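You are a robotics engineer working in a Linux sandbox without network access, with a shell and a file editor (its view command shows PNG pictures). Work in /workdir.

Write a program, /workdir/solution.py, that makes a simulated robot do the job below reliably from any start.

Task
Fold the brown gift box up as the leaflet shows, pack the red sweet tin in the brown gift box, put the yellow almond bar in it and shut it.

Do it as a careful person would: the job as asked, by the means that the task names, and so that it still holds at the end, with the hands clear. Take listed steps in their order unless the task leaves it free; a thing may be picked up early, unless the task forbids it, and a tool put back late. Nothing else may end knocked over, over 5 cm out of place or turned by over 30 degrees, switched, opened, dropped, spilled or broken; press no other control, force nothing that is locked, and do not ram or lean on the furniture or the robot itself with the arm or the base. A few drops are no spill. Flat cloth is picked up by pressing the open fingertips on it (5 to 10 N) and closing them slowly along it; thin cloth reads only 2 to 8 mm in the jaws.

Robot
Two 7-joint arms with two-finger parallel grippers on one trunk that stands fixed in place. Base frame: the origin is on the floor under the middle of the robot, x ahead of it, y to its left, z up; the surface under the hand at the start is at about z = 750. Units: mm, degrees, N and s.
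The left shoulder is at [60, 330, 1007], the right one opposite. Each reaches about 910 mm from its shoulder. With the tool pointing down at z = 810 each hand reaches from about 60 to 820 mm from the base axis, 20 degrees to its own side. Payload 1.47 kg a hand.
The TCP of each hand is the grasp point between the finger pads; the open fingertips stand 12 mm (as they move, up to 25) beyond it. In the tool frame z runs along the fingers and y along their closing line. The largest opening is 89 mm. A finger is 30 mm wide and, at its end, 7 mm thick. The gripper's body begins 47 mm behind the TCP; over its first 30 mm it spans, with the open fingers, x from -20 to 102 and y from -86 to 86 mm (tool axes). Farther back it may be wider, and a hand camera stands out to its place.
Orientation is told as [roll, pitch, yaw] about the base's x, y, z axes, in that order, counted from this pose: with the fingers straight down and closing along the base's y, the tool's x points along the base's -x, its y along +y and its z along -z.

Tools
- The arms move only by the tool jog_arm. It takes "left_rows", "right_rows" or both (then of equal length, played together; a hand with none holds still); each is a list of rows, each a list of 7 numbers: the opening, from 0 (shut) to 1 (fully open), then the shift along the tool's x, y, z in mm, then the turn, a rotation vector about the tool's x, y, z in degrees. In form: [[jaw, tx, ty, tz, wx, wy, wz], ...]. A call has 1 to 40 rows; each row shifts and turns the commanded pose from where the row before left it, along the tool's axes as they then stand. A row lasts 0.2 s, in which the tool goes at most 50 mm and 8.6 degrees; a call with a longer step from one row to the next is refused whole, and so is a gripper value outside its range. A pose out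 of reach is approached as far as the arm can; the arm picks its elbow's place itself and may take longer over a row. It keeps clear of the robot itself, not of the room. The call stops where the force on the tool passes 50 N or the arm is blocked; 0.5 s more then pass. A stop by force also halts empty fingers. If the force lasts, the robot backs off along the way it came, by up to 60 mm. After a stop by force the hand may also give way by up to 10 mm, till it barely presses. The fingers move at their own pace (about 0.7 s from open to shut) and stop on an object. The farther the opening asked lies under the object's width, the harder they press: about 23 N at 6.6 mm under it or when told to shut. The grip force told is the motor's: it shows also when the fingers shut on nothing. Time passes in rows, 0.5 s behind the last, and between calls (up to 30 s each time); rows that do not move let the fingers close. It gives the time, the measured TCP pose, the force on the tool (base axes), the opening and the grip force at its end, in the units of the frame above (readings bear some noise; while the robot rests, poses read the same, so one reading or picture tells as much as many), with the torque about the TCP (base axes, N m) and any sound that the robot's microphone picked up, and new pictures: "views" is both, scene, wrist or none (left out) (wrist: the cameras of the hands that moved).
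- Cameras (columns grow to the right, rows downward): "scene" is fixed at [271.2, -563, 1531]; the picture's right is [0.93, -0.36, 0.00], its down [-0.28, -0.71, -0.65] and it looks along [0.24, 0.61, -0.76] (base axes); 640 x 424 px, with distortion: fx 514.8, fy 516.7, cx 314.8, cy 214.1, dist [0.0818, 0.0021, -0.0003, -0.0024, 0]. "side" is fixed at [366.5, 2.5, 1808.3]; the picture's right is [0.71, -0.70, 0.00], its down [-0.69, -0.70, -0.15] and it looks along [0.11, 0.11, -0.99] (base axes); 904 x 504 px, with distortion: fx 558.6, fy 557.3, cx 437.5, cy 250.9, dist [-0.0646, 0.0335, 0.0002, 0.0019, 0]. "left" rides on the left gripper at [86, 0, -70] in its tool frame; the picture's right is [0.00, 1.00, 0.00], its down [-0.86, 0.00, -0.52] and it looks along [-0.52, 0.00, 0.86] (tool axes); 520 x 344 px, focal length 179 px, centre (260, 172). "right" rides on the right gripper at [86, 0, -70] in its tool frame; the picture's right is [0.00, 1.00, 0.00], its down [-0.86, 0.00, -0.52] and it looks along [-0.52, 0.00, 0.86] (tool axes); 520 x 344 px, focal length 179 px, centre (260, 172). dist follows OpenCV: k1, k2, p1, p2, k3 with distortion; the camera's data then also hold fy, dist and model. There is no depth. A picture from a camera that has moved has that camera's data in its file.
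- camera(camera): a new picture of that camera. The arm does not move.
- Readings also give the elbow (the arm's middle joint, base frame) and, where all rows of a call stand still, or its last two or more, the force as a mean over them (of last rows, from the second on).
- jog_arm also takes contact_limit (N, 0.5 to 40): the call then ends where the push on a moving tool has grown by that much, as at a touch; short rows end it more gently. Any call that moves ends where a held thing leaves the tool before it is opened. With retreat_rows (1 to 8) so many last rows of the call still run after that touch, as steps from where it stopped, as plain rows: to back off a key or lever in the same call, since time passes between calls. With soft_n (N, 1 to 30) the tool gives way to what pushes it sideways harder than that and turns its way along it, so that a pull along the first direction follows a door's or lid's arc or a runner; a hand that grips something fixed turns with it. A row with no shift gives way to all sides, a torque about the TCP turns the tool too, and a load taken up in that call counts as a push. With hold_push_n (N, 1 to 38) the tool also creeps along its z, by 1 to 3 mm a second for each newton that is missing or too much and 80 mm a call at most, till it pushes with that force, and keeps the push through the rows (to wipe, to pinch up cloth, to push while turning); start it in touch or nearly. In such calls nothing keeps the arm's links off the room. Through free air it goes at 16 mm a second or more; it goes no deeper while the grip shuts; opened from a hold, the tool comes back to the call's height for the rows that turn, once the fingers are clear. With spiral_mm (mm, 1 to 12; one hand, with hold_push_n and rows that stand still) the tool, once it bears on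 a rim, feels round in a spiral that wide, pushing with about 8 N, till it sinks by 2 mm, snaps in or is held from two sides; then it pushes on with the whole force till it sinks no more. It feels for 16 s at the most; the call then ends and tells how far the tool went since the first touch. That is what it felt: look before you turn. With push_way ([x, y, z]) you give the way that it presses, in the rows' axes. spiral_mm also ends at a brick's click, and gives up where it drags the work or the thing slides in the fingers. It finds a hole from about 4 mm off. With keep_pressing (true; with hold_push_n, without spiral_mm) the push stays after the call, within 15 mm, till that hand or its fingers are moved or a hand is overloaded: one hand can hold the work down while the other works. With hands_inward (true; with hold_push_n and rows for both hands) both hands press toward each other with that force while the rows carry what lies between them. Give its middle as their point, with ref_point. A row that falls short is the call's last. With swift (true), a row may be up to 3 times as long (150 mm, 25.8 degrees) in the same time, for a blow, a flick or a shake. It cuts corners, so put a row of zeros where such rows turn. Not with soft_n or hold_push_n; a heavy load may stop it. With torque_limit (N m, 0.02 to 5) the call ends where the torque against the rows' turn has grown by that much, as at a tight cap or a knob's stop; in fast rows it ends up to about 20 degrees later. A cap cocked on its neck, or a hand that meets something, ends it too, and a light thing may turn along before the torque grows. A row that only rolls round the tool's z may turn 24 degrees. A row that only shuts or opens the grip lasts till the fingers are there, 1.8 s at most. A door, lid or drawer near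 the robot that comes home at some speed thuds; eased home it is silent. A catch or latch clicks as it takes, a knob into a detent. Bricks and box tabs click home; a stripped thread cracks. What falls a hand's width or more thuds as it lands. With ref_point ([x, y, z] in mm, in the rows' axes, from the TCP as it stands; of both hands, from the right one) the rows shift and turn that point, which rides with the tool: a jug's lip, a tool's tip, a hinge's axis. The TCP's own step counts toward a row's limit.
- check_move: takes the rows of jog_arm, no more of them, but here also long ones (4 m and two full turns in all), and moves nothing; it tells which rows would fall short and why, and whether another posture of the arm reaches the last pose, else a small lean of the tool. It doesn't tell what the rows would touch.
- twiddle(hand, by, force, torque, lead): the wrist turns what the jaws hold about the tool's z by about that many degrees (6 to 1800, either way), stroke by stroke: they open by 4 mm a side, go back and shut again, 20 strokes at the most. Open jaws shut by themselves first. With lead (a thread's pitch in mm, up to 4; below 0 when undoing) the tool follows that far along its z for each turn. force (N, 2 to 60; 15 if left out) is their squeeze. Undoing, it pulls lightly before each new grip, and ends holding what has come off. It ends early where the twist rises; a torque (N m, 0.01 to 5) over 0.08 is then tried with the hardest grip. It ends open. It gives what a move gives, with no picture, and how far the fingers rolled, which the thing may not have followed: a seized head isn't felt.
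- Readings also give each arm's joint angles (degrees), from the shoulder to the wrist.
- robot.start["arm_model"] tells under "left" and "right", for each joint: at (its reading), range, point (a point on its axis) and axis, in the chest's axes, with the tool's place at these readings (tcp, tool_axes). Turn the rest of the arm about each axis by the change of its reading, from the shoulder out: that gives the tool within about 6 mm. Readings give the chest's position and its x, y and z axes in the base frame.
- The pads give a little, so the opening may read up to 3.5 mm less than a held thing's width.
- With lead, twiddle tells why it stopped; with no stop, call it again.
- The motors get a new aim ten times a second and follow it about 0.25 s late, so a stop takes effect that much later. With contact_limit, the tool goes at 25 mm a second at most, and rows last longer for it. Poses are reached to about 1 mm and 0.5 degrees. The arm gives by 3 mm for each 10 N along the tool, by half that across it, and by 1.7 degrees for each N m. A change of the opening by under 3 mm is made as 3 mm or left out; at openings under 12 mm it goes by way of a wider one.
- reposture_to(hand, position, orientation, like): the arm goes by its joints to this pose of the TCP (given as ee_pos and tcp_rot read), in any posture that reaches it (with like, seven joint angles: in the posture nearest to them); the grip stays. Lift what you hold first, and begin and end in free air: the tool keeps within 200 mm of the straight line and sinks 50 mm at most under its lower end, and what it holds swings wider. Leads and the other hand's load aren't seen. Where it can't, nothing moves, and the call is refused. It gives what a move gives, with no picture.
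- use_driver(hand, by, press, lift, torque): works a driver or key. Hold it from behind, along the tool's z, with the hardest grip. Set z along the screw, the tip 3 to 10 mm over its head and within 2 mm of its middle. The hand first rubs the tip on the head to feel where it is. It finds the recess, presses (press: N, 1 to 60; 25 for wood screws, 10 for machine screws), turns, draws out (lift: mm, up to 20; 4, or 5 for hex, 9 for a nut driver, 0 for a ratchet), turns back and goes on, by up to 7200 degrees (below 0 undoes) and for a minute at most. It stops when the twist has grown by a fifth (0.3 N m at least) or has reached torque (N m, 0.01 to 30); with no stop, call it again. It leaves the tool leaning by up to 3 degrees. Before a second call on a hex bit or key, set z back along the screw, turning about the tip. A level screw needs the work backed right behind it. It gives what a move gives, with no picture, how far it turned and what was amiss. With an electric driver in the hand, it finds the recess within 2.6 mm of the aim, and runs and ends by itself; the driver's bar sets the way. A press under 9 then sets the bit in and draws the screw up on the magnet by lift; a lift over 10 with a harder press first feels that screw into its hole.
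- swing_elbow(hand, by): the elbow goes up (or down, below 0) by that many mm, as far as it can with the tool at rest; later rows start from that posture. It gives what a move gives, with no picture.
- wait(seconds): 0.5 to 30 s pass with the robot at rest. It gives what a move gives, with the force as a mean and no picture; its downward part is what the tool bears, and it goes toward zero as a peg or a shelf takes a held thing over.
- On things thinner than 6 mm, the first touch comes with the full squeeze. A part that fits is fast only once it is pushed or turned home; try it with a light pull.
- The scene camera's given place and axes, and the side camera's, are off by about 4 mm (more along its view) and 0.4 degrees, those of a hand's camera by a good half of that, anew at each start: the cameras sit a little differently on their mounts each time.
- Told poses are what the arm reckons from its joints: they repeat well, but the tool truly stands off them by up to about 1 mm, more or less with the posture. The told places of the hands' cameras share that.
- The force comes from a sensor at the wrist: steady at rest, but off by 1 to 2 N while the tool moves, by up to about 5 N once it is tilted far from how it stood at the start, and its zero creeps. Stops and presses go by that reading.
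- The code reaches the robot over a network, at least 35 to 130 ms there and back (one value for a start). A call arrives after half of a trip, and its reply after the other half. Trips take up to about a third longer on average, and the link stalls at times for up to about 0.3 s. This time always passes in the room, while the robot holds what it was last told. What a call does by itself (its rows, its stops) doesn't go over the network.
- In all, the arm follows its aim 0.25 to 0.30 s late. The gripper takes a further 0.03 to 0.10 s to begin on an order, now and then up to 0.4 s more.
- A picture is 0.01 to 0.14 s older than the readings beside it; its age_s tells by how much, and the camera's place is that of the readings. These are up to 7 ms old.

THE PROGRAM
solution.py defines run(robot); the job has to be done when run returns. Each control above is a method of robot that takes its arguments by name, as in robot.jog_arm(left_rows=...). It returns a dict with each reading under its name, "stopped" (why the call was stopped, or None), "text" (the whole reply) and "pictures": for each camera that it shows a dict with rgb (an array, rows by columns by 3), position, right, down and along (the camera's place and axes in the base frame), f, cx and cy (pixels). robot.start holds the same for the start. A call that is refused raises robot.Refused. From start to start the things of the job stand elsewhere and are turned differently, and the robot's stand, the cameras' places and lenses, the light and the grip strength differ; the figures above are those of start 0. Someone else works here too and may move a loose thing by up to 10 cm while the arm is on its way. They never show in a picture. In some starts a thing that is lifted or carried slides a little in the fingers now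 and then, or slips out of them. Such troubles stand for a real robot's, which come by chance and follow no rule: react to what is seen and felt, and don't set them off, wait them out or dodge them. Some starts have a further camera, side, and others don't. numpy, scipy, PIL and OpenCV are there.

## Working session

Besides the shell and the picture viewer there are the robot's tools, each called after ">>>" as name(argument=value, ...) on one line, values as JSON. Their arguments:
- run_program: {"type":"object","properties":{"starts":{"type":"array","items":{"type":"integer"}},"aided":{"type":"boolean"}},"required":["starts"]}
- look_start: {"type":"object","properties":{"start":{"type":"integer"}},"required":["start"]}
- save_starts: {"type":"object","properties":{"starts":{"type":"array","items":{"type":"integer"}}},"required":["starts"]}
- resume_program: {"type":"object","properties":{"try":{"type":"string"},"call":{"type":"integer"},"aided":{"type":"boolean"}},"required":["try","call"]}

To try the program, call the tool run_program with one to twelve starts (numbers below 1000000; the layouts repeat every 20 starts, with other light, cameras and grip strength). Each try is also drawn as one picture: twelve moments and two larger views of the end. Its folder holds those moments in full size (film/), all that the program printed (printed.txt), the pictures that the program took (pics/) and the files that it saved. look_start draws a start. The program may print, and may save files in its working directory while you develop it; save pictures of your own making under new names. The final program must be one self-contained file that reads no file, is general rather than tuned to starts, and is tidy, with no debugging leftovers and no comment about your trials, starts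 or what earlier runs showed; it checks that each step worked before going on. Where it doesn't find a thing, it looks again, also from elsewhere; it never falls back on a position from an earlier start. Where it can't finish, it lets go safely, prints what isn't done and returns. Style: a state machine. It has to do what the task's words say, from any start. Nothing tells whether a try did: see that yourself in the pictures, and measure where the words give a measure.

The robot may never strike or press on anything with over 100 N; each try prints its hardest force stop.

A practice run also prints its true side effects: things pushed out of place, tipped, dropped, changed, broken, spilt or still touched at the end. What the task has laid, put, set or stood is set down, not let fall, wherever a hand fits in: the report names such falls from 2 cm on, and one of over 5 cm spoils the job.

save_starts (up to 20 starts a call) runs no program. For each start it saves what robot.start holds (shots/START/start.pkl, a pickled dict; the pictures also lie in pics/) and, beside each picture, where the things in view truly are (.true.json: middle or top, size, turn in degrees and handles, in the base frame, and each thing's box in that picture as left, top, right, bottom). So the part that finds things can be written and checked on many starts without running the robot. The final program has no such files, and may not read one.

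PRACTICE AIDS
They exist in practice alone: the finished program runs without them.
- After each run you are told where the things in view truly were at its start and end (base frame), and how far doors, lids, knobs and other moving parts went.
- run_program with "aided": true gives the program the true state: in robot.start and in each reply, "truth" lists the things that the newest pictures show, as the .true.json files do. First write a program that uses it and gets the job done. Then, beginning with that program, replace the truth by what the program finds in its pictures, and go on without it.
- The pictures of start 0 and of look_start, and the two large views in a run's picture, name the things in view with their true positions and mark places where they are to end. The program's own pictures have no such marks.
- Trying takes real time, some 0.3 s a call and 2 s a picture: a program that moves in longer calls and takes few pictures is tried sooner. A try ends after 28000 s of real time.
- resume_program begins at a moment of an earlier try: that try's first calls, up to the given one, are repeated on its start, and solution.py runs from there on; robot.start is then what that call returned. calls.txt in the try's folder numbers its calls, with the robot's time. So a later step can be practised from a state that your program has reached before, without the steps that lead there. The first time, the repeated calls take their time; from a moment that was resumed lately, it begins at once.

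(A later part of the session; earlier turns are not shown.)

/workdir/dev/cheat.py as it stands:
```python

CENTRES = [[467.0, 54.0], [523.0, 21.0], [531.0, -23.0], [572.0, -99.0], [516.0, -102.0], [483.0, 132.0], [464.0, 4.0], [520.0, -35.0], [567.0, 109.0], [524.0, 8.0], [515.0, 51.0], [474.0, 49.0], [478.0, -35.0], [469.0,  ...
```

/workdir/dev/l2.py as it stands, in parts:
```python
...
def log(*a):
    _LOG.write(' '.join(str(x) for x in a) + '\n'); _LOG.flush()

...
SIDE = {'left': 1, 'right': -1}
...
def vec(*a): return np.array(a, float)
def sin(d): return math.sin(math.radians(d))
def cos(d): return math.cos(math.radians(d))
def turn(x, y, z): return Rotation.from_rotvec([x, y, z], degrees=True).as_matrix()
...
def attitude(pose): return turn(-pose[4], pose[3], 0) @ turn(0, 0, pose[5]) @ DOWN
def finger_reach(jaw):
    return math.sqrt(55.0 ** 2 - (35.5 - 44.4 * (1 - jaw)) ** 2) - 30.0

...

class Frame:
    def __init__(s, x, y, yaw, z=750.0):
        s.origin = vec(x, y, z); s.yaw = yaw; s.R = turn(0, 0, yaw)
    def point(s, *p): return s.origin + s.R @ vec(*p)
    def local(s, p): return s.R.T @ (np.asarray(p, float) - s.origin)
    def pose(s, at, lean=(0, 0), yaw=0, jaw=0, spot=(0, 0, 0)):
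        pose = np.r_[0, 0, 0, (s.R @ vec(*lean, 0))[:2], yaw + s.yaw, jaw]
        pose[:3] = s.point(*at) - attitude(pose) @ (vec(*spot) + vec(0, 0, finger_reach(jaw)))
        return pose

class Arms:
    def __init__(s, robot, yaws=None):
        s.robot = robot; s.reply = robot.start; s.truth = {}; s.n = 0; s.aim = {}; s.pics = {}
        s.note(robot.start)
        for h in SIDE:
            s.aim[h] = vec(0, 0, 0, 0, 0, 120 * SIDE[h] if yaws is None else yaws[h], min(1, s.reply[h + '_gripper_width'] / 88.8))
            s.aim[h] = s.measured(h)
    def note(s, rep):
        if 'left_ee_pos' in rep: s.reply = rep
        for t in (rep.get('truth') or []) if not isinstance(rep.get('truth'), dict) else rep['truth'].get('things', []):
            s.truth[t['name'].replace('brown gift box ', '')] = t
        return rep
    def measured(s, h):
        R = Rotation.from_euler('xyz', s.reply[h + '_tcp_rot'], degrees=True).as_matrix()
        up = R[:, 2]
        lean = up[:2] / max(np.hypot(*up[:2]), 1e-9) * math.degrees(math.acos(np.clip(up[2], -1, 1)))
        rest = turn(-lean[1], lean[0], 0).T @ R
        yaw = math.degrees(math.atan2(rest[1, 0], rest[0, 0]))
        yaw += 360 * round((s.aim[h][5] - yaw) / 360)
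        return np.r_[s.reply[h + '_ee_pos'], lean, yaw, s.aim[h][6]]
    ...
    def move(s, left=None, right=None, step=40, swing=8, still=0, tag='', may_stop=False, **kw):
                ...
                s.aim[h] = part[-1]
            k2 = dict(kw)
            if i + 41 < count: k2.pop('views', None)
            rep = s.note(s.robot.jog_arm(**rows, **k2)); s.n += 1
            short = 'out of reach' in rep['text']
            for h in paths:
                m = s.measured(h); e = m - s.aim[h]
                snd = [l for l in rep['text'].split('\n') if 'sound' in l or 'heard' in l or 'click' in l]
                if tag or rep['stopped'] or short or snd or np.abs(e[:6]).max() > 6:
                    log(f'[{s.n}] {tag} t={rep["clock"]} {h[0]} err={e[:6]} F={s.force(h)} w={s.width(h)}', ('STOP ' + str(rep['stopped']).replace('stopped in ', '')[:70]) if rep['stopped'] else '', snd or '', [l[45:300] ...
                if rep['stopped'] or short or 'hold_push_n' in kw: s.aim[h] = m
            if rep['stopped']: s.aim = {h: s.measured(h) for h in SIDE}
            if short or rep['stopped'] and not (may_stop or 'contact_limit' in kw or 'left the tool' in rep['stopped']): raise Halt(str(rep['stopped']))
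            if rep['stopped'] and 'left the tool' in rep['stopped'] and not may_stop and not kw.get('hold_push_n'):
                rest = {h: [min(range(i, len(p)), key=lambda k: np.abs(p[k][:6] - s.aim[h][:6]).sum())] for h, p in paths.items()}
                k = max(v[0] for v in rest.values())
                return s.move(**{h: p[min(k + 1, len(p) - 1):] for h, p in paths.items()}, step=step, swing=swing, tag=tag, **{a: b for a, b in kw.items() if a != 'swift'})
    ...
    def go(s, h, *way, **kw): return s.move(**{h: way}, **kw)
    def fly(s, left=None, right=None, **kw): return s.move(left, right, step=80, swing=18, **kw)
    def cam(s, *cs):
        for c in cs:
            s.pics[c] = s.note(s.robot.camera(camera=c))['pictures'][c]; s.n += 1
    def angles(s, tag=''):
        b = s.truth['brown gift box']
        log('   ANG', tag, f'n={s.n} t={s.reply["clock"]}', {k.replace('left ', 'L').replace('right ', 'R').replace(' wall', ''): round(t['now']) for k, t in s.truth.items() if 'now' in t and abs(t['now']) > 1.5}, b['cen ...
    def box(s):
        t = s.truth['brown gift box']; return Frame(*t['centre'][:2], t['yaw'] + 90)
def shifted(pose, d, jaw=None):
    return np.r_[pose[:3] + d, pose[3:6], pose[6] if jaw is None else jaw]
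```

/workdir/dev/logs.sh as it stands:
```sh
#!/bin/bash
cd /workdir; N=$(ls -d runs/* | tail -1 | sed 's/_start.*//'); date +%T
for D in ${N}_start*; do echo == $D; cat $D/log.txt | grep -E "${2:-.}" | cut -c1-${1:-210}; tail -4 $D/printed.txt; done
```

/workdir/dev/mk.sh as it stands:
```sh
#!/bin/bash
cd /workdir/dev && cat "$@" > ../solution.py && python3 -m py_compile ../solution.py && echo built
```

>>> run_program(starts=[0,3,16], aided=true)

```text
start 0: the program ran to its end; ended at 31 s after 27 calls; force stops 0; side effects: gift box front is still touched; picture: runs/019_start0/film.png
truly, at the start (base frame, mm): brown gift box middle [467.0, 54.0, 751.0], turned -83.0 degrees; red sweet tin middle [487.0, 353.0, 760.0], turned -94.0 degrees; brown gift box inside top [471.0, 54.0, 753.0], turned -83.0 degrees; yellow almond bar middle [494.0, -253.0, 759.0], turned -91.0 degrees; brown gift box left inner wall middle [442.0, 251.0, 751.0], turned to 0.0 degrees (shut 90.0, open 0.0); brown gift box left wall top middle [447.0, 217.0, 751.0], turned to 0.0 degrees (shut 90.0, open 0.0); brown gift box left outer wall middle [451.0, 183.0, 751.0], turned to 0.0 degrees (shut 90.0, open 0.0); brown gift box left front ear middle [358.0, 165.0, 751.0], turned to -0.0 degrees (shut 90.0, open 0.0); brown gift box left back ear middle [545.0, 188.0, 751.0], turned to 0.0 degrees (shut 90.0, open 0.0); brown gift box right front ear middle [388.0, -80.0, 751.0], turned to -0.0 degrees (shut 90.0, open 0.0); brown gift box front wall middle [372.0, 42.0, 751.0], turned to 0.0 degrees (shut 90.0, open 0.0); brown gift box right outer wall middle [482.0, -75.0, 751.0], turned to 0.0 degrees (shut 90.0, open 0.0); brown gift box right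 wall top middle [487.0, -110.0, 751.0], turned to 0.0 degrees (shut 90.0, open 0.0); brown gift box right inner wall middle [491.0, -144.0, 751.0], turned to 0.0 degrees (shut 90.0, open 0.0); brown gift box back wall middle [562.0, 65.0, 751.0], turned to -0.0 degrees (shut 90.0, open 0.0); brown gift box left lid wing middle [643.0, 187.0, 751.0], turned to 0.0 degrees (shut 90.0, open 0.0)
truly, at the end (base frame, mm): brown gift box middle [407.0, 64.0, 838.0], turned -89.0 degrees; red sweet tin middle [487.0, 353.0, 760.0], turned -94.0 degrees; brown gift box inside top [412.0, 64.0, 839.0], turned -89.0 degrees; yellow almond bar middle [494.0, -253.0, 759.0], turned -91.0 degrees; brown gift box front wall middle [346.0, 54.0, 886.0], turned to 74.1 degrees (shut 90.0, open 0.0); brown gift box left lid wing middle [589.0, 185.0, 810.0], turned to 0.0 degrees (shut 90.0, open 0.0); brown gift box right front ear middle [339.0, -66.0, 864.0], turned to -18.3 degrees (shut 90.0, open 0.0); brown gift box left back ear middle [496.0, 192.0, 835.0], turned to 0.0 degrees (shut 90.0, open 0.0); brown gift box left front ear middle [334.0, 175.0, 906.0], turned to -18.3 degrees (shut 90.0, open 0.0); brown gift box right outer wall middle [410.0, -64.0, 816.0], turned to 0.0 degrees (shut 90.0, open 0.0); brown gift box right wall top middle [410.0, -99.0, 810.0], turned to 0.0 degrees (shut 90.0, open 0.0); brown gift box left outer wall middle [405.0, 192.0, 861.0], turned to 0.0 degrees (shut 90.0, open 0.0); brown gift box back wall middle [499.0, 70.0, 813.0], turned to 1.1 degrees (shut 90.0, open 0.0); brown gift box left inner wall middle [404.0, 260.0, 873.0], turned to 0.0 degrees (shut 90.0, open 0.0); brown gift box left wall top middle [404.0, 226.0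, 867.0], turned to 0.0 degrees (shut 90.0, open 0.0); carob jar middle [785.0, 325.0, 801.0], turned -75.0 degrees
truly, parts that move: brown gift box left inner wall turns from 90 (shut) to 0 (open) degrees: 0 at the start, 0 to 0 on the way, 0 at the end; brown gift box left wall top turns from 90 (shut) to 0 (open) degrees: 0 at the start, 0 to 0 on the way, 0 at the end; brown gift box left outer wall turns from 90 (shut) to 0 (open) degrees: 0 at the start, 0 to 0 on the way, 0 at the end; brown gift box left front ear turns from 90 (shut) to 0 (open) degrees: -0 at the start, -35.5 to -0 on the way, -18.3 at the end; brown gift box left back ear turns from 90 (shut) to 0 (open) degrees: 0 at the start, 0 to 0 on the way, 0 at the end; brown gift box right front ear turns from 90 (shut) to 0 (open) degrees: -0 at the start, -35.5 to -0 on the way, -18.3 at the end; brown gift box front wall turns from 90 (shut) to 0 (open) degrees: 0 at the start, 0 to 149.6 on the way, 74.1 at the end; brown gift box right outer wall turns from 90 (shut) to 0 (open) degrees: 0 at the start, 0 to 0 on the way, 0 at the end

start 3: the program ran to its end; ended at 37 s after 28 calls; force stops 0; side effects: gift box front is still touched; picture: runs/019_start3/film.png
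truly, at the start (base frame, mm): brown gift box middle [572.0, -99.0, 751.0], turned -94.0 degrees; red sweet tin middle [595.0, 208.0, 760.0], turned -88.0 degrees; brown gift box inside top [576.0, -99.0, 753.0], turned -94.0 degrees; yellow almond bar middle [600.0, -410.0, 759.0], turned -90.0 degrees; brown gift box left front ear middle [487.0, 31.0, 751.0], turned to -0.0 degrees (shut 90.0, open 0.0); brown gift box right front ear middle [470.0, -215.0, 751.0], turned to -0.0 degrees (shut 90.0, open 0.0); brown gift box left inner wall middle [586.0, 100.0, 751.0], turned to 0.0 degrees (shut 90.0, open 0.0); brown gift box left wall top middle [584.0, 66.0, 751.0], turned to 0.0 degrees (shut 90.0, open 0.0); brown gift box right inner wall middle [559.0, -297.0, 751.0], turned to 0.0 degrees (shut 90.0, open 0.0); brown gift box left outer wall middle [581.0, 31.0, 751.0], turned to 0.0 degrees (shut 90.0, open 0.0); brown gift box right wall top middle [561.0, -263.0, 751.0], turned to 0.0 degrees (shut 90.0, open 0.0); brown gift box right outer wall middle [564.0, -228.0, 751.0], turned to 0.0 degrees (shut 90.0, open 0.0); brown gift box front wall middle [477.0, -92.0, 751.0], turned to 0.0 degrees (shut 90.0, open 0.0); brown gift box left back ear middle [675.0, 18.0, 751.0], turned to 0.0 degrees (shut 90.0, open 0.0); brown gift box right back ear middle [658.0, -228.0, 751.0], turned to 0.0 degrees (shut 90.0, open 0.0); brown gift box back wall middle [668.0, -105.0, 751.0], turned to -0.0 degrees (shut 90.0, open 0.0)
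truly, at the end (base frame, mm): brown gift box middle [509.0, -88.0, 839.0], turned -94.0 degrees; red sweet tin middle [595.0, 208.0, 760.0], turned -88.0 degrees; brown gift box inside top [514.0, -89.0, 839.0], turned -94.0 degrees; yellow almond bar middle [600.0, -410.0, 759.0], turned -90.0 degrees; brown gift box front wall middle [447.0, -92.0, 887.0], turned to 74.2 degrees (shut 90.0, open 0.0); brown gift box left lid wing middle [702.0, 15.0, 810.0], turned to 0.0 degrees (shut 90.0, open 0.0); brown gift box right front ear middle [432.0, -212.0, 864.0], turned to -13.1 degrees (shut 90.0, open 0.0); brown gift box left back ear middle [609.0, 31.0, 836.0], turned to 0.0 degrees (shut 90.0, open 0.0); brown gift box right outer wall middle [500.0, -216.0, 816.0], turned to 0.0 degrees (shut 90.0, open 0.0); brown gift box left front ear middle [450.0, 29.0, 907.0], turned to -13.1 degrees (shut 90.0, open 0.0); brown gift box right wall top middle [498.0, -250.0, 810.0], turned to -0.0 degrees (shut 90.0, open 0.0); brown gift box left outer wall middle [519.0, 39.0, 862.0], turned to 0.0 degrees (shut 90.0, open 0.0); brown gift box back wall middle [602.0, -90.0, 814.0], turned to 0.9 degrees (shut 90.0, open 0.0); carob jar middle [885.0, 175.0, 801.0], turned -75.0 degrees; lid middle [885.0, 175.0, 849.0], turned -75.0 degrees; brown gift box left inner wall middle [524.0, 107.0, 874.0], turned to 0.0 degrees (shut 90.0, open 0.0)
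truly, parts that move: brown gift box left front ear turns from 90 (shut) to 0 (open) degrees: -0 at the start, -29.5 to -0 on the way, -13.1 at the end; brown gift box right front ear turns from 90 (shut) to 0 (open) degrees: -0 at the start, -29.5 to -0 on the way, -13.1 at the end; brown gift box left inner wall turns from 90 (shut) to 0 (open) degrees: 0 at the start, 0 to 0 on the way, 0 at the end; brown gift box left wall top turns from 90 (shut) to 0 (open) degrees: 0 at the start, 0 to 0 on the way, -0 at the end; brown gift box right inner wall turns from 90 (shut) to 0 (open) degrees: 0 at the start, 0 to 0 on the way, -0 at the end; brown gift box left outer wall turns from 90 (shut) to 0 (open) degrees: 0 at the start, 0 to 0 on the way, 0 at the end; brown gift box right wall top turns from 90 (shut) to 0 (open) degrees: 0 at the start, 0 to 0 on the way, -0 at the end; brown gift box right outer wall turns from 90 (shut) to 0 (open) degrees: 0 at the start, 0 to 0 on the way, 0 at the end

start 16: the program ran to its end; ended at 9 s after 5 calls; force stops 0; side effects: none; picture: runs/019_start16/film.png
truly, at the start (base frame, mm): brown gift box middle [577.0, 106.0, 751.0], turned -77.0 degrees; red sweet tin middle [584.0, 407.0, 760.0], turned -83.0 degrees; brown gift box inside top [581.0, 107.0, 753.0], turned -77.0 degrees; yellow almond bar middle [599.0, -213.0, 759.0], turned -90.0 degrees; brown gift box right front ear middle [513.0, -36.0, 751.0], turned to -0.0 degrees (shut 90.0, open 0.0); brown gift box left inner wall middle [532.0, 300.0, 751.0], turned to 0.0 degrees (shut 90.0, open 0.0); brown gift box left front ear middle [457.0, 205.0, 751.0], turned to -0.0 degrees (shut 90.0, open 0.0); brown gift box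 left wall top middle [540.0, 267.0, 751.0], turned to 0.0 degrees (shut 90.0, open 0.0); brown gift box right wall top middle [614.0, -55.0, 751.0], turned to 0.0 degrees (shut 90.0, open 0.0); brown gift box right inner wall middle [622.0, -88.0, 751.0], turned to 0.0 degrees (shut 90.0, open 0.0); brown gift box right outer wall middle [606.0, -21.0, 751.0], turned to 0.0 degrees (shut 90.0, open 0.0); brown gift box left outer wall middle [548.0, 233.0, 751.0], turned to 0.0 degrees (shut 90.0, open 0.0); brown gift box front wall middle [484.0, 85.0, 751.0], turned to 0.0 degrees (shut 90.0, open 0.0); brown gift box left back ear middle [641.0, 248.0, 751.0], turned to 0.0 degrees (shut 90.0, open 0.0); brown gift box right back ear middle [696.0, 7.0, 751.0], turned to 0.0 degrees (shut 90.0, open 0.0); brown gift box back wall middle [670.0, 128.0, 751.0], turned to -0.0 degrees (shut 90.0, open 0.0)
truly, at the end (base frame, mm): brown gift box middle [577.0, 106.0, 751.0], turned -77.0 degrees; red sweet tin middle [584.0, 407.0, 760.0], turned -83.0 degrees; brown gift box inside top [581.0, 107.0, 753.0], turned -77.0 degrees; yellow almond bar middle [599.0, -213.0, 759.0], turned -90.0 degrees; brown gift box right outer wall middle [606.0, -21.0, 751.0], turned to 0.0 degrees (shut 90.0, open 0.0); brown gift box right wall top middle [614.0, -55.0, 751.0], turned to 0.0 degrees (shut 90.0, open 0.0); brown gift box right inner wall middle [622.0, -88.0, 751.0], turned to 0.0 degrees (shut 90.0, open 0.0); brown gift box right back ear middle [696.0, 7.0, 751.0], turned to 0.0 degrees (shut 90.0, open 0.0); brown gift box right front ear middle [513.0, -36.0, 751.0], turned to -0.0 degrees (shut 90.0, open 0.0); brown gift box back wall middle [670.0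, 128.0, 751.0], turned to -0.0 degrees (shut 90.0, open 0.0); brown gift box left inner wall middle [532.0, 300.0, 751.0], turned to 0.0 degrees (shut 90.0, open 0.0); brown gift box right lid wing middle [788.0, 41.0, 751.0], turned to 0.0 degrees (shut 90.0, open 0.0); brown gift box left front ear middle [457.0, 205.0, 751.0], turned to -0.0 degrees (shut 90.0, open 0.0); brown gift box left wall top middle [540.0, 267.0, 751.0], turned to 0.0 degrees (shut 90.0, open 0.0); brown gift box front wall middle [484.0, 85.0, 751.0], turned to 0.0 degrees (shut 90.0, open 0.0); brown gift box left outer wall middle [548.0, 233.0, 751.0], turned to 0.0 degrees (shut 90.0, open 0.0)
truly, parts that move: brown gift box right front ear turns from 90 (shut) to 0 (open) degrees: -0 at the start, -0 to -0 on the way, -0 at the end; brown gift box left inner wall turns from 90 (shut) to 0 (open) degrees: 0 at the start, 0 to 0 on the way, 0 at the end; brown gift box left front ear turns from 90 (shut) to 0 (open) degrees: -0 at the start, -0 to -0 on the way, -0 at the end; brown gift box left wall top turns from 90 (shut) to 0 (open) degrees: 0 at the start, 0 to 0 on the way, 0 at the end; brown gift box right wall top turns from 90 (shut) to 0 (open) degrees: 0 at the start, 0 to 0 on the way, 0 at the end; brown gift box right inner wall turns from 90 (shut) to 0 (open) degrees: 0 at the start, 0 to 0 on the way, 0 at the end; brown gift box right outer wall turns from 90 (shut) to 0 (open) degrees: 0 at the start, 0 to 0 on the way, 0 at the end; brown gift box left outer wall turns from 90 (shut) to 0 (open) degrees: 0 at the start, 0 to 0 on the way, 0 at the end
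```

```bash
cd /workdir; dev/logs.sh 260
```

```text
18:39:38
== runs/019_start0
[1] in t=3.8 l err=[ 0.1  0.2 -0.  -0.1  0.  -0.1] F=[-0.7  0.   1. ] w=0.0   
[1] in t=3.8 r err=[ 0.5  0.  -0.1  0.  -0.   0.2] F=[0.1 0.3 0.3] w=88.8   
[3] touch t=6.0 r err=[ 1.8  0.9 -2.5 -0.4 -0.   0.1] F=[-3.3 -2.7 12.9] w=89.1   
[4] drag t=8.1 r err=[ 4.2  0.  -2.4 -0.6 -0.4 -0.1] F=[ 4.2 -0.5 10.2] w=91.2   
[5] hold t=9.3 r err=[ 0.   0.9 -0.8 -0.4  0.4  0.1] F=[-3.5 -5.7 31.5] w=91.5   
target [390.  54. 750.]
   ANG dragged n=6 t=9.3 {} [409.0, 54.0, 751.0] 1.0 0
[7] to edge t=12.0 l err=[-0.8 -0.5 -0.1 -0.2 -0.2  0.1] F=[-2.   0.6  1.5] w=0.0   
[8] front up t=14.5 l err=[-1.4 -0.4  1.  -0.3 -0.  -0.3] F=[-5.   0.7  2.1] w=0.0   
   ANG  n=8 t=14.5 {'front': 132} [409.0, 55.0, 751.0] 1.0 0
[9] fold 145 t=15.6 l err=[-2.6 -0.5  2.4 -0.2  0.3 -0.2] F=[-9.6  0.3  5.7] w=0.0   
   ANG  n=9 t=15.6 {'Lfront ear': -9, 'Rfront ear': -9, 'front': 140} [409.0, 55.0, 751.0] 1.0 0
[10] fold 152 t=16.4 l err=[-3.5 -0.5  4.5 -0.4  0.2 -0.1] F=[-10.3   2.3  10.9] w=0.0   
   ANG  n=10 t=16.4 {'Lfront ear': -20, 'Rfront ear': -20, 'front': 144} [409.0, 55.0, 751.0] 1.0 0
[11] fold 159 t=17.4 l err=[-3.8 -0.5  6.4 -0.6  0.2 -0.1] F=[-12.6   4.   15.5] w=0.0   
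   ANG  n=11 t=17.4 {'Lfront ear': -36, 'Rfront ear': -36, 'front': 150} [410.0, 55.0, 751.0] 1.0 0
[13]  t=20.9 r err=[ -5.4  -1.7 -16.1   1.2   0.1   0.4] F=[0.3 0.2 0.1] w=88.8 STOP row 1 (right hand): the held thing left the tool; the commanded pose i  
   ANG front done n=15 t=21.8 {'Lfront ear': -18, 'Rfront ear': -18, 'front': 80} [409.0, 55.0, 751.0] 1.0 0
[16] to pinch t=25.2 l err=[-0.3 -0.3 -0.3 -0.1 -0.   0.1] F=[-3.4  2.3  2.3] w=0.0   
[16] to pinch t=25.2 r err=[ 0.  -0.4  0.7 -0.2 -0.   0.1] F=[0.1 0.3 0.2] w=52.8   
[17] pinch t=26.6 r err=[ 0.2 -0.2  1.1 -0.2 -0.1  0.1] F=[-0.1 -0.1  0. ] w=2.7   
   ANG pinched n=18 t=26.6 {'Lfront ear': -18, 'Rfront ear': -18, 'front': 90} [410.0, 55.0, 752.0] 1.0 0
[19] hoist t=27.8 r err=[ 0.1 -0.2  0.8 -0.2  0.2  0.2] F=[ 0.2  0.4 -0.2] w=2.7   
   ANG hoisted n=20 t=27.8 {'Lfront ear': -18, 'Rfront ear': -18, 'front': 83} [410.0, 58.0, 786.0] 1.0 8
{'left inner wall': [406.0, 257.0, 803.0], 'right inner wall': [414.0, -140.0, 770.0], 'left lid wing': [597.0, 174.0, 776.0], 'lid': [598.0, 57.0, 752.0], 'right lid wing': [602.0, -53.0, 752.0]}
[21] hoist t=29.1 r err=[0.3 0.1 0.7 0.  0.  0.1] F=[ 0.5  0.4 -0.3] w=2.7   
   ANG hoisted n=22 t=29.1 {'Lfront ear': -18, 'Rfront ear': -18, 'front': 79} [409.0, 63.0, 814.0] 1.0 15
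{'left inner wall': [405.0, 259.0, 848.0], 'right inner wall': [414.0, -140.0, 770.0], 'left lid wing': [594.0, 181.0, 801.0], 'lid': [598.0, 57.0, 752.0], 'right lid wing': [602.0, -53.0, 752.0]}
[23] hoist t=30.3 r err=[0.3 0.1 0.8 0.  0.  0.1] F=[ 0.2  0.3 -0.2] w=2.7   
   ANG hoisted n=24 t=30.3 {'Lfront ear': -18, 'Rfront ear': -18, 'front': 74} [407.0, 64.0, 839.0] 1.0 19
{'left inner wall': [404.0, 260.0, 873.0], 'right inner wall': [414.0, -140.0, 770.0], 'left lid wing': [590.0, 185.0, 810.0], 'lid': [598.0, 57.0, 752.0], 'right lid wing': [602.0, -53.0, 752.0]}
   ANG  n=27 t=30.3 {'Lfront ear': -18, 'Rfront ear': -18, 'front': 74} [407.0, 64.0, 838.0] 1.0 19
== runs/019_start16
reposture left [56.7, -28.2, -29.7, 121.1, -13.5, 83.9, -148.6] 6.8
[1] in t=9.1 l err=[ 37.3  40.9  41.5  10.   -0.3 -59.8] F=[ 0.  -0.3 -0.1] w=0.0   [' the arm can: row 8 (row 8: the arm is stretched; short by 11.0 mm and 5.0 degrees)']
[1] in t=9.1 r err=[  14.6 -113.2  205.3  -12.3   -2.8   56.5] F=[ 0.   0.6 -0.4] w=88.7   [' the arm can: row 8 (row 8: the arm is stretched; short by 11.0 mm and 5.0 degrees)']
HALT None
   ANG  n=4 t=9.1 {} [577.0, 106.0, 751.0] 13.0 0
== runs/019_start3
reposture right [56.7, -27.9, -29.7, 120.8, -13.5, 84.1, -148.5] 6.7
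[1] in t=10.6 l err=[-0.3  0.3 -0.5 -0.2 -0.1 -0.1] F=[-0.1  0.3 -0.1] w=0.0   
[1] in t=10.6 r err=[-1.   0.8 -0.1  0.1  0.1  0.1] F=[0.  0.1 0.2] w=88.9   
[3] touch t=12.7 r err=[ 1.5  1.2 -2.3 -0.4  0.1  0.2] F=[-3.7 -0.7 12.5] w=89.2   
[4] drag t=14.7 r err=[ 3.6 -1.1 -3.3 -0.8 -0.3  0. ] F=[ 4.4 -0.8 10.7] w=91.5   
[5] hold t=16.0 r err=[-0.2  0.3 -0.4 -0.3  0.1  0. ] F=[-6.5 -2.9 31.3] w=91.5   
target [486. -99. 750.]
   ANG dragged n=6 t=16.0 {} [510.0, -97.0, 751.0] -4.0 0
[7] to edge t=18.0 l err=[-0.8 -0.1  0.1  0.1  0.   0.1] F=[-0.1  0.7  0.2] w=0.0   
[8] front up t=20.4 l err=[-2.  -0.4  0.6  0.1  0.4 -0.3] F=[-3.9  0.9  1.1] w=0.0   
   ANG  n=8 t=20.4 {'front': 132} [510.0, -97.0, 751.0] -4.0 0
[9] fold 145 t=21.5 l err=[-3.3 -0.8  3.4 -0.4  0.2 -0.2] F=[-5.9  2.2  5.7] w=0.0   
   ANG  n=9 t=21.5 {'Lfront ear': -7, 'Rfront ear': -7, 'front': 138} [511.0, -97.0, 751.0] -4.0 0
[10] fold 152 t=22.3 l err=[-4.2 -0.7  5.5 -0.5  0.2 -0.1] F=[-8.7  4.   9.2] w=0.0   
   ANG  n=10 t=22.3 {'Lfront ear': -17, 'Rfront ear': -17, 'front': 143} [511.0, -97.0, 751.0] -4.0 0
[11] fold 159 t=23.1 l err=[-4.5 -0.7  7.7 -0.6  0.1 -0.1] F=[-11.4   7.2  13.7] w=0.0   
   ANG  n=11 t=23.1 {'Lfront ear': -30, 'Rfront ear': -30, 'front': 148} [511.0, -97.0, 751.0] -4.0 0
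[13]  t=27.3 r err=[ -5.3  -0.2 -16.4   1.3   0.2   0.5] F=[ 0.  -0.2  0.5] w=88.9 STOP row 1 (right hand): the held thing left the tool; the commanded pose i  
   ANG front done n=15 t=28.1 {'Lfront ear': -13, 'Rfront ear': -13, 'front': 78} [511.0, -97.0, 752.0] -4.0 0
[16] to pinch t=32.1 l err=[-1.6 -0.1  0.3  0.   0.1  0. ] F=[ 1.  -1.5  2.6] w=0.0   
[16] to pinch t=32.1 r err=[-0.3 -0.2  0.8 -0.1  0.  -0.1] F=[-0.1 -0.2  0.3] w=52.8   
[17] pinch t=32.9 r err=[ 0.3  0.6  0.7 -0.1  0.  -0.1] F=[ 0.  -0.3  0.1] w=2.9   
   ANG pinched n=18 t=32.9 {'Lfront ear': -13, 'Rfront ear': -13, 'front': 90} [512.0, -96.0, 752.0] -4.0 0
[19] hoist t=34.0 r err=[-0.  -0.6  0.6  0.1 -0.   0. ] F=[ 0.3 -0.2 -0.4] w=2.9   
   ANG hoisted n=20 t=34.0 {'Lfront ear': -13, 'Rfront ear': -13, 'front': 84} [511.0, -93.0, 787.0] -4.0 8
{'left inner wall': [525.0, 105.0, 804.0], 'right inner wall': [497.0, -295.0, 752.0], 'lid': [885.0, 175.0, 849.0], 'right lid wing': [693.0, -220.0, 752.0], 'left lid wing': [708.0, 5.0, 778.0]}
[21] hoist t=35.2 r err=[-0.7 -0.1  0.3 -0.1 -0.2 -0. ] F=[ 0.2  0.3 -0.6] w=2.9   
   ANG hoisted n=22 t=35.2 {'Lfront ear': -13, 'Rfront ear': -13, 'front': 79} [510.0, -89.0, 814.0] -4.0 15
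{'left inner wall': [524.0, 107.0, 849.0], 'right inner wall': [497.0, -295.0, 752.0], 'lid': [885.0, 175.0, 849.0], 'right lid wing': [693.0, -220.0, 752.0], 'left lid wing': [705.0, 12.0, 801.0]}
[23] hoist t=36.3 r err=[-0.1 -0.1  0.5 -0.1 -0.1 -0.1] F=[-0.1  0.2 -0.3] w=2.9   
   ANG hoisted n=24 t=36.3 {'Lfront ear': -13, 'Rfront ear': -13, 'front': 74} [509.0, -88.0, 839.0] -4.0 19
{'left inner wall': [524.0, 107.0, 874.0], 'right inner wall': [497.0, -295.0, 752.0], 'lid': [885.0, 175.0, 849.0], 'right lid wing': [693.0, -220.0, 752.0], 'left lid wing': [702.0, 15.0, 810.0]}
   ANG  n=27 t=36.3 {'Lfront ear': -13, 'Rfront ear': -13, 'front': 74} [509.0, -88.0, 839.0] -4.0 19
```

```bash
cd /workdir/dev
python3 - <<'E'
s=open('l2.py').read()
a=s.index('class Frame:'); b=s.index('class Arms:')
s=s[:a]+'''class Frame:
    def __init__(s, x, y, yaw, side=1, z=750.0):
        s.origin = vec(x, y, z); s.yaw = yaw; s.side = side; s.R = turn(0, 0, yaw) @ np.diag([1, side, 1])
        s.near, s.far = ('left', 'right')[::side]
    def toward(s, side): return Frame(*s.origin[:2], s.yaw, side)
    def point(s, *p): return s.origin + s.R @ vec(*p)
    def local(s, p): return s.R.T @ (np.asarray(p, float) - s.origin)
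    def pose(s, at, lean=(0, 0), yaw=0, jaw=0, spot=(0, 0, 0)):
        pose = np.r_[0, 0, 0, (s.R @ vec(*lean, 0))[:2], yaw * s.side + s.yaw, jaw]
        pose[:3] = s.point(*at) - attitude(pose) @ (vec(*spot) * (1, s.side, 1) + vec(0, 0, finger_reach(jaw)))
        return pose

'''+s[b:]
s=s.replace("    def fly(s,","    def both(s, B, near, far, **kw): return s.fly(**{B.near: near, B.far: far}, **kw)\n    def fly(s,")
s=s.replace("""    def box(s):
        t = s.truth['brown gift box']; return Frame(*t['centre'][:2], t['yaw'] + 90)""","""    def box(s, side=1):
        t = s.truth['brown gift box']; return Frame(*t['centre'][:2], t['yaw'] + 90, side)""")
s=s.replace("if tag or rep['stopped']","if tag and tag[0] != '.' or rep['stopped']")
open('l2.py','w').write(s)
E
cat > s2.py <<'E'

EDGES = [300,349,348,396,342,303,302,351,397,350,330,300,298,294,348,406,395,398,346,300]
LIKE = [60, -25, -30, 118, -12, 82, -142]
def table_edge(g):
    c = g.truth['brown gift box']['centre']
    return EDGES[int(np.argmin([math.hypot(c[0] - a, c[1] - b) for a, b in CENTRES]))]

def down(pose): return list(attitude(pose).T @ vec(0, 0, -1))
def press(g, h, pose, force=30):
    g.go(h, shifted(pose, (0, 0, 2)))
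    g.go(h, g.aim[h], still=3, hold_push_n=force, keep_pressing=True, push_way=down(pose))

def lift(g, h, d, **kw):
    g.aim[h] = g.measured(h)
    g.go(h, shifted(g.aim[h], d), **kw)
    g.aim[h] = g.measured(h)

def look(g, tag, side=1, cam='scene'):
    g.cam(cam); g.angles(tag); return g.box(side)

def ready(g):
    for h in SIDE:
        if g.reply[h + '_joint angles'][6] > 0:
            g.note(g.robot.reposture_to(hand=h, position=[400, 220 * SIDE[h], 1080], orientation=[0, 0, 0], like=LIKE))
        g.aim[h][5] = 0; g.aim[h] = g.measured(h)

def holder_a(B): return B.pose((45, -30, 3), (20, 0), -180, 1, (16, 0, 0))

def drag(g, edge):
    side = -1 if g.box().origin[1] > 0 else 1
    B = g.box(side); T = Frame(edge + 90, B.origin[1], 0, side); h = B.far
    def D(B, z=3): return B.pose((30, -10, z), (0, 0), -180, 1)
    g.both(B, [T.pose((-60, 260, 260), yaw=90), T.pose((-110, 200, 200), (-15, 0), 180)], [B.pose((-20, -150, 230), (0, 0), -90, 1), D(B, 120), D(B, 20)], still=1)
    g.go(h, D(B, 5))
    g.go(h, g.aim[h], still=2, hold_push_n=6, keep_pressing=True, tag='touch')
    for k in range(3):
        a, b = D(B), D(T)
        here = g.aim[h]; off = B.local(here[:3])
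        goal = here.copy(); goal[:2] = T.point(*off)[:2]; goal[5] += T.yaw - B.yaw
        g.go(h, goal, step=15, swing=4, still=1, hold_push_n=6, keep_pressing=True, tag='drag')
        B = look(g, f'dragged to {T.origin}', side)
        if abs(B.origin[0] - T.origin[0]) < 6 and abs(B.yaw) < 3: break
    lift(g, h, (0, 0, 15))
    g.fly(**{h: [shifted(holder_a(B), (0, 0, 15))]})
    press(g, h, holder_a(B))
    return look(g, 'held', side)

def front(g, B):
    h = B.near
    def tip(x, z, lean, y=45): return B.pose((x, y, z), (-lean, 0), 180, 0, (16, 0, 0))
    def F(a, r, lean): return tip(-64 - r * cos(a) - 1.5 * sin(a), 1.5 + r * sin(a) - 1.5 * cos(a), lean)
    g.fly(**{h: [tip(-150, 60, 35), tip(-140, 5, 35), tip(-135, -25, 35)]})
    g.go(h, tip(-112, -25, 35), tip(-112, 10, 35), *[F(a, 50, 35) for a in (30, 50, 70, 90, 105, 120)], F(135, 52, 30))
    g.go(h, F(150, 52, 20), F(163, 52, 20), still=2, tag='fold', step=10); g.angles()
    g.go(h, F(135, 56, 30), F(110, 56, 35), F(85, 56, 35), shifted(F(65, 56, 35), (0, 0, 20)), shifted(F(65, 56, 35), B.R @ vec(0, 60, 80)))
    lift(g, B.far, (0, 0, 40)); return look(g, 'front done', B.side)

def back(g, B):
    w, h = B.near, B.far
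    def P(z, jaw, roll=0): return B.pose((-64, -20, z), (0, -roll), -90, jaw)
    def S(a, r=130, y=113, lean=(0, 65), off=0): return B.pose((64 + r * cos(a) + off * sin(a), y, r * sin(a) - off * cos(a)), lean, 90, 0, (16, 0, 0))
    g.both(B, [B.pose((-60, 230, 150), (0, 10), 150), B.pose((150, 220, 120), (0, 40), 90), S(25, y=190)], [B.pose((0, -40, 110), (5, 0), -140, 1), P(90, .6), P(35, .6)], still=1)
    g.go(h, P(35, 0))
    g.both(B, [S(17, y=190)], [P(115, 0, 10)], still=1)
    g.go(w, S(17), tag='under')
    g.go(h, P(35, 0), tag='set down'); g.go(h, P(35, .5)); look(g, 'released')
    HC = B.pose((-15, -25, 3), jaw=1)
    g.fly(**{h: [P(100, .5), shifted(HC, (0, 0, 90)), shifted(HC, (0, 0, 30))]})
    press(g, h, HC); B = look(g, 'held', B.side)
    g.go(w, *[S(a, off=a / 4.5) for a in range(28, 101, 12)], tag='sweep'); g.angles()
    g.go(w, *[S(a, off=a / 4.5) for a in range(85, 30, -15)]); g.angles()
    B = g.box(B.side)
    HB = B.pose((0, -200, 3), (0, -45), -90, 1, (-16, 0, 0))
    lift(g, h, (0, 0, 75))
    g.fly(**{h: [B.pose((-10, -190, 80), (0, -20), -20, 1), shifted(HB, (0, 0, 20))]}, still=1)
    press(g, h, HB)
    def T(a, r, y, lean): return B.pose((64 + r * cos(a) + 1.5 * sin(a), y, 1.5 + r * sin(a) - 1.5 * cos(a)), lean, 90, 0, (0, 7, 0))
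    g.go(w, *[S(a, off=a / 4.5) for a in range(52, 101, 12)], tag='sweep'); g.angles()
    g.go(w, T(105, 120, 100, (22, 50)), T(112, 90, 75, (25, 35)), T(120, 52, 50, (18, 20)), tag='down'); look(g, 'down')
    for a in (135, 150, 163):
        g.go(w, T(a, 52, 50, (12, 12)), tag=f'fold {a}', step=10); g.angles()
    g.fly(**{w: [T(130, 52, 50, (18, 20)), T(115, 70, 75, (25, 35)), T(105, 120, 100, (22, 50)), S(95, off=20), S(80, off=20), S(68, off=20), S(68, y=200, off=20)]})
    lift(g, h, (0, 0, 60))
    return look(g, 'back done', B.side)

def run(robot):
    g = Arms(robot)
    try:
        edge = table_edge(g)
        ready(g); B = drag(g, edge); B = front(g, B); B = back(g, B)
    except Halt as e: log('HALT', e)
    g.cam('scene'); g.angles()
E
./mk.sh l2.py cheat.py s2.py
```

```text
built
```

>>> run_program(starts=[6,16], aided=true)

```text
start 6: the program ran to its end; ended at 62 s after 47 calls; force stops 0; side effects: none; picture: runs/020_start6/film.png
truly, at the start (base frame, mm): brown gift box middle [464.0, 4.0, 751.0], turned -81.0 degrees; red sweet tin middle [501.0, 302.0, 760.0], turned -87.0 degrees; brown gift box inside top [468.0, 4.0, 753.0], turned -81.0 degrees; yellow almond bar middle [509.0, -314.0, 759.0], turned -100.0 degrees; brown gift box left inner wall middle [432.0, 200.0, 751.0], turned to 0.0 degrees (shut 90.0, open 0.0); brown gift box left wall top middle [438.0, 166.0, 751.0], turned to 0.0 degrees (shut 90.0, open 0.0); brown gift box right front ear middle [391.0, -134.0, 751.0], turned to -0.0 degrees (shut 90.0, open 0.0); brown gift box left outer wall middle [443.0, 132.0, 751.0], turned to 0.0 degrees (shut 90.0, open 0.0); brown gift box left front ear middle [351.0, 110.0, 751.0], turned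 to -0.0 degrees (shut 90.0, open 0.0); brown gift box left back ear middle [537.0, 141.0, 751.0], turned to 0.0 degrees (shut 90.0, open 0.0); brown gift box right outer wall middle [485.0, -125.0, 751.0], turned to 0.0 degrees (shut 90.0, open 0.0); brown gift box right wall top middle [490.0, -159.0, 751.0], turned to 0.0 degrees (shut 90.0, open 0.0); brown gift box right inner wall middle [496.0, -193.0, 751.0], turned to 0.0 degrees (shut 90.0, open 0.0); brown gift box front wall middle [370.0, -12.0, 751.0], turned to 0.0 degrees (shut 90.0, open 0.0); brown gift box left lid wing middle [635.0, 143.0, 751.0], turned to 0.0 degrees (shut 90.0, open 0.0); brown gift box back wall middle [558.0, 19.0, 751.0], turned to -0.0 degrees (shut 90.0, open 0.0)
truly, at the end (base frame, mm): brown gift box middle [396.0, 5.0, 752.0], turned -83.0 degrees; red sweet tin middle [501.0, 302.0, 760.0], turned -87.0 degrees; brown gift box inside top [400.0, 5.0, 753.0], turned -83.0 degrees; yellow almond bar middle [509.0, -314.0, 759.0], turned -100.0 degrees; brown gift box left inner wall middle [371.0, 202.0, 752.0], turned to 0.3 degrees (shut 90.0, open 0.0); brown gift box left wall top middle [375.0, 168.0, 752.0], turned to -0.3 degrees (shut 90.0, open 0.0); brown gift box left outer wall middle [380.0, 134.0, 752.0], turned to 0.0 degrees (shut 90.0, open 0.0); brown gift box left back ear middle [454.0, 137.0, 780.0], turned to 0.0 degrees (shut 90.0, open 0.0); brown gift box left front ear middle [301.0, 115.0, 779.0], turned to -19.1 degrees (shut 90.0, open 0.0); brown gift box right lid wing middle [513.0, -91.0, 872.0], turned to 11.9 degrees (shut 90.0, open 0.0); brown gift box left lid wing middle [489.0, 128.0, 870.0], turned to 0.1 degrees (shut 90.0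, open 0.0); brown gift box right back ear middle [486.0, -109.0, 780.0], turned to 0.0 degrees (shut 90.0, open 0.0); brown gift box right inner wall middle [421.0, -193.0, 752.0], turned to 0.0 degrees (shut 90.0, open 0.0); brown gift box right wall top middle [417.0, -159.0, 752.0], turned to 0.0 degrees (shut 90.0, open 0.0); brown gift box right outer wall middle [413.0, -124.0, 752.0], turned to 0.0 degrees (shut 90.0, open 0.0); brown gift box front wall middle [326.0, -4.0, 782.0], turned to 77.0 degrees (shut 90.0, open 0.0)
truly, parts that move: brown gift box left inner wall turns from 90 (shut) to 0 (open) degrees: 0 at the start, 0 to 0.4 on the way, 0.3 at the end; brown gift box left wall top turns from 90 (shut) to 0 (open) degrees: 0 at the start, -0.3 to 0.1 on the way, -0.3 at the end; brown gift box right front ear turns from 90 (shut) to 0 (open) degrees: -0 at the start, -41.7 to -0 on the way, -21.6 at the end; brown gift box left outer wall turns from 90 (shut) to 0 (open) degrees: 0 at the start, 0 to 2 on the way, 0 at the end; brown gift box left front ear turns from 90 (shut) to 0 (open) degrees: -0 at the start, -41.7 to -0 on the way, -19.1 at the end; brown gift box left back ear turns from 90 (shut) to 0 (open) degrees: 0 at the start, -9.7 to 0.4 on the way, 0 at the end; brown gift box right outer wall turns from 90 (shut) to 0 (open) degrees: 0 at the start, 0 to 0.7 on the way, 0 at the end; brown gift box right wall top turns from 90 (shut) to 0 (open) degrees: 0 at the start, 0 to 0 on the way, 0 at the end

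start 16: the program ran to its end; ended at 70 s after 48 calls; force stops 0; side effects: none; picture: runs/020_start16/film.png
truly, at the start (base frame, mm): brown gift box middle [577.0, 106.0, 751.0], turned -77.0 degrees; red sweet tin middle [584.0, 407.0, 760.0], turned -83.0 degrees; brown gift box inside top [581.0, 107.0, 753.0], turned -77.0 degrees; yellow almond bar middle [599.0, -213.0, 759.0], turned -90.0 degrees; brown gift box right front ear middle [513.0, -36.0, 751.0], turned to -0.0 degrees (shut 90.0, open 0.0); brown gift box left inner wall middle [532.0, 300.0, 751.0], turned to 0.0 degrees (shut 90.0, open 0.0); brown gift box left front ear middle [457.0, 205.0, 751.0], turned to -0.0 degrees (shut 90.0, open 0.0); brown gift box left wall top middle [540.0, 267.0, 751.0], turned to 0.0 degrees (shut 90.0, open 0.0); brown gift box right wall top middle [614.0, -55.0, 751.0], turned to 0.0 degrees (shut 90.0, open 0.0); brown gift box right inner wall middle [622.0, -88.0, 751.0], turned to 0.0 degrees (shut 90.0, open 0.0); brown gift box right outer wall middle [606.0, -21.0, 751.0], turned to 0.0 degrees (shut 90.0, open 0.0); brown gift box left outer wall middle [548.0, 233.0, 751.0], turned to 0.0 degrees (shut 90.0, open 0.0); brown gift box front wall middle [484.0, 85.0, 751.0], turned to 0.0 degrees (shut 90.0, open 0.0); brown gift box left back ear middle [641.0, 248.0, 751.0], turned to 0.0 degrees (shut 90.0, open 0.0); brown gift box right back ear middle [696.0, 7.0, 751.0], turned to 0.0 degrees (shut 90.0, open 0.0); brown gift box back wall middle [670.0, 128.0, 751.0], turned to -0.0 degrees (shut 90.0, open 0.0)
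truly, at the end (base frame, mm): brown gift box middle [492.0, 109.0, 752.0], turned -84.0 degrees; red sweet tin middle [584.0, 407.0, 760.0], turned -83.0 degrees; brown gift box inside top [496.0, 109.0, 753.0], turned -84.0 degrees; yellow almond bar middle [599.0, -213.0, 759.0], turned -90.0 degrees; brown gift box left inner wall middle [470.0, 307.0, 751.0], turned to 0.3 degrees (shut 90.0, open 0.0); brown gift box left wall top middle [474.0, 273.0, 752.0], turned to -0.3 degrees (shut 90.0, open 0.0); brown gift box left outer wall middle [478.0, 238.0, 752.0], turned to 0.0 degrees (shut 90.0, open 0.0); brown gift box left back ear middle [553.0, 240.0, 780.0], turned to -0.4 degrees (shut 90.0, open 0.0); brown gift box left front ear middle [402.0, 222.0, 779.0], turned to -12.2 degrees (shut 90.0, open 0.0); brown gift box right lid wing middle [610.0, 11.0, 871.0], turned to 9.2 degrees (shut 90.0, open 0.0); brown gift box left lid wing middle [589.0, 231.0, 870.0], turned to 0.3 degrees (shut 90.0, open 0.0); brown gift box right back ear middle [581.0, -6.0, 780.0], turned to -0.4 degrees (shut 90.0, open 0.0); brown gift box right inner wall middle [514.0, -89.0, 752.0], turned to -0.0 degrees (shut 90.0, open 0.0); brown gift box right wall top middle [511.0, -55.0, 752.0], turned to -0.0 degrees (shut 90.0, open 0.0); brown gift box right outer wall middle [507.0, -20.0, 752.0], turned to 0.0 degrees (shut 90.0, open 0.0); brown gift box back wall middle [567.0, 117.0, 781.0], turned to 69.0 degrees (shut 90.0, open 0.0)
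truly, parts that move: brown gift box right front ear turns from 90 (shut) to 0 (open) degrees: -0 at the start, -35 to -0 on the way, -16.2 at the end; brown gift box left inner wall turns from 90 (shut) to 0 (open) degrees: 0 at the start, 0 to 0.4 on the way, 0.3 at the end; brown gift box left front ear turns from 90 (shut) to 0 (open) degrees: -0 at the start, -35 to -0 on the way, -12.2 at the end; brown gift box left wall top turns from 90 (shut) to 0 (open) degrees: 0 at the start, -0.3 to 0.3 on the way, -0.3 at the end; brown gift box right wall top turns from 90 (shut) to 0 (open) degrees: 0 at the start, 0 to 0 on the way, -0 at the end; brown gift box right inner wall turns from 90 (shut) to 0 (open) degrees: 0 at the start, 0 to 0 on the way, -0 at the end; brown gift box right outer wall turns from 90 (shut) to 0 (open) degrees: 0 at the start, 0 to 0.4 on the way, 0 at the end; brown gift box left outer wall turns from 90 (shut) to 0 (open) degrees: 0 at the start, 0 to 2.1 on the way, 0 at the end
```

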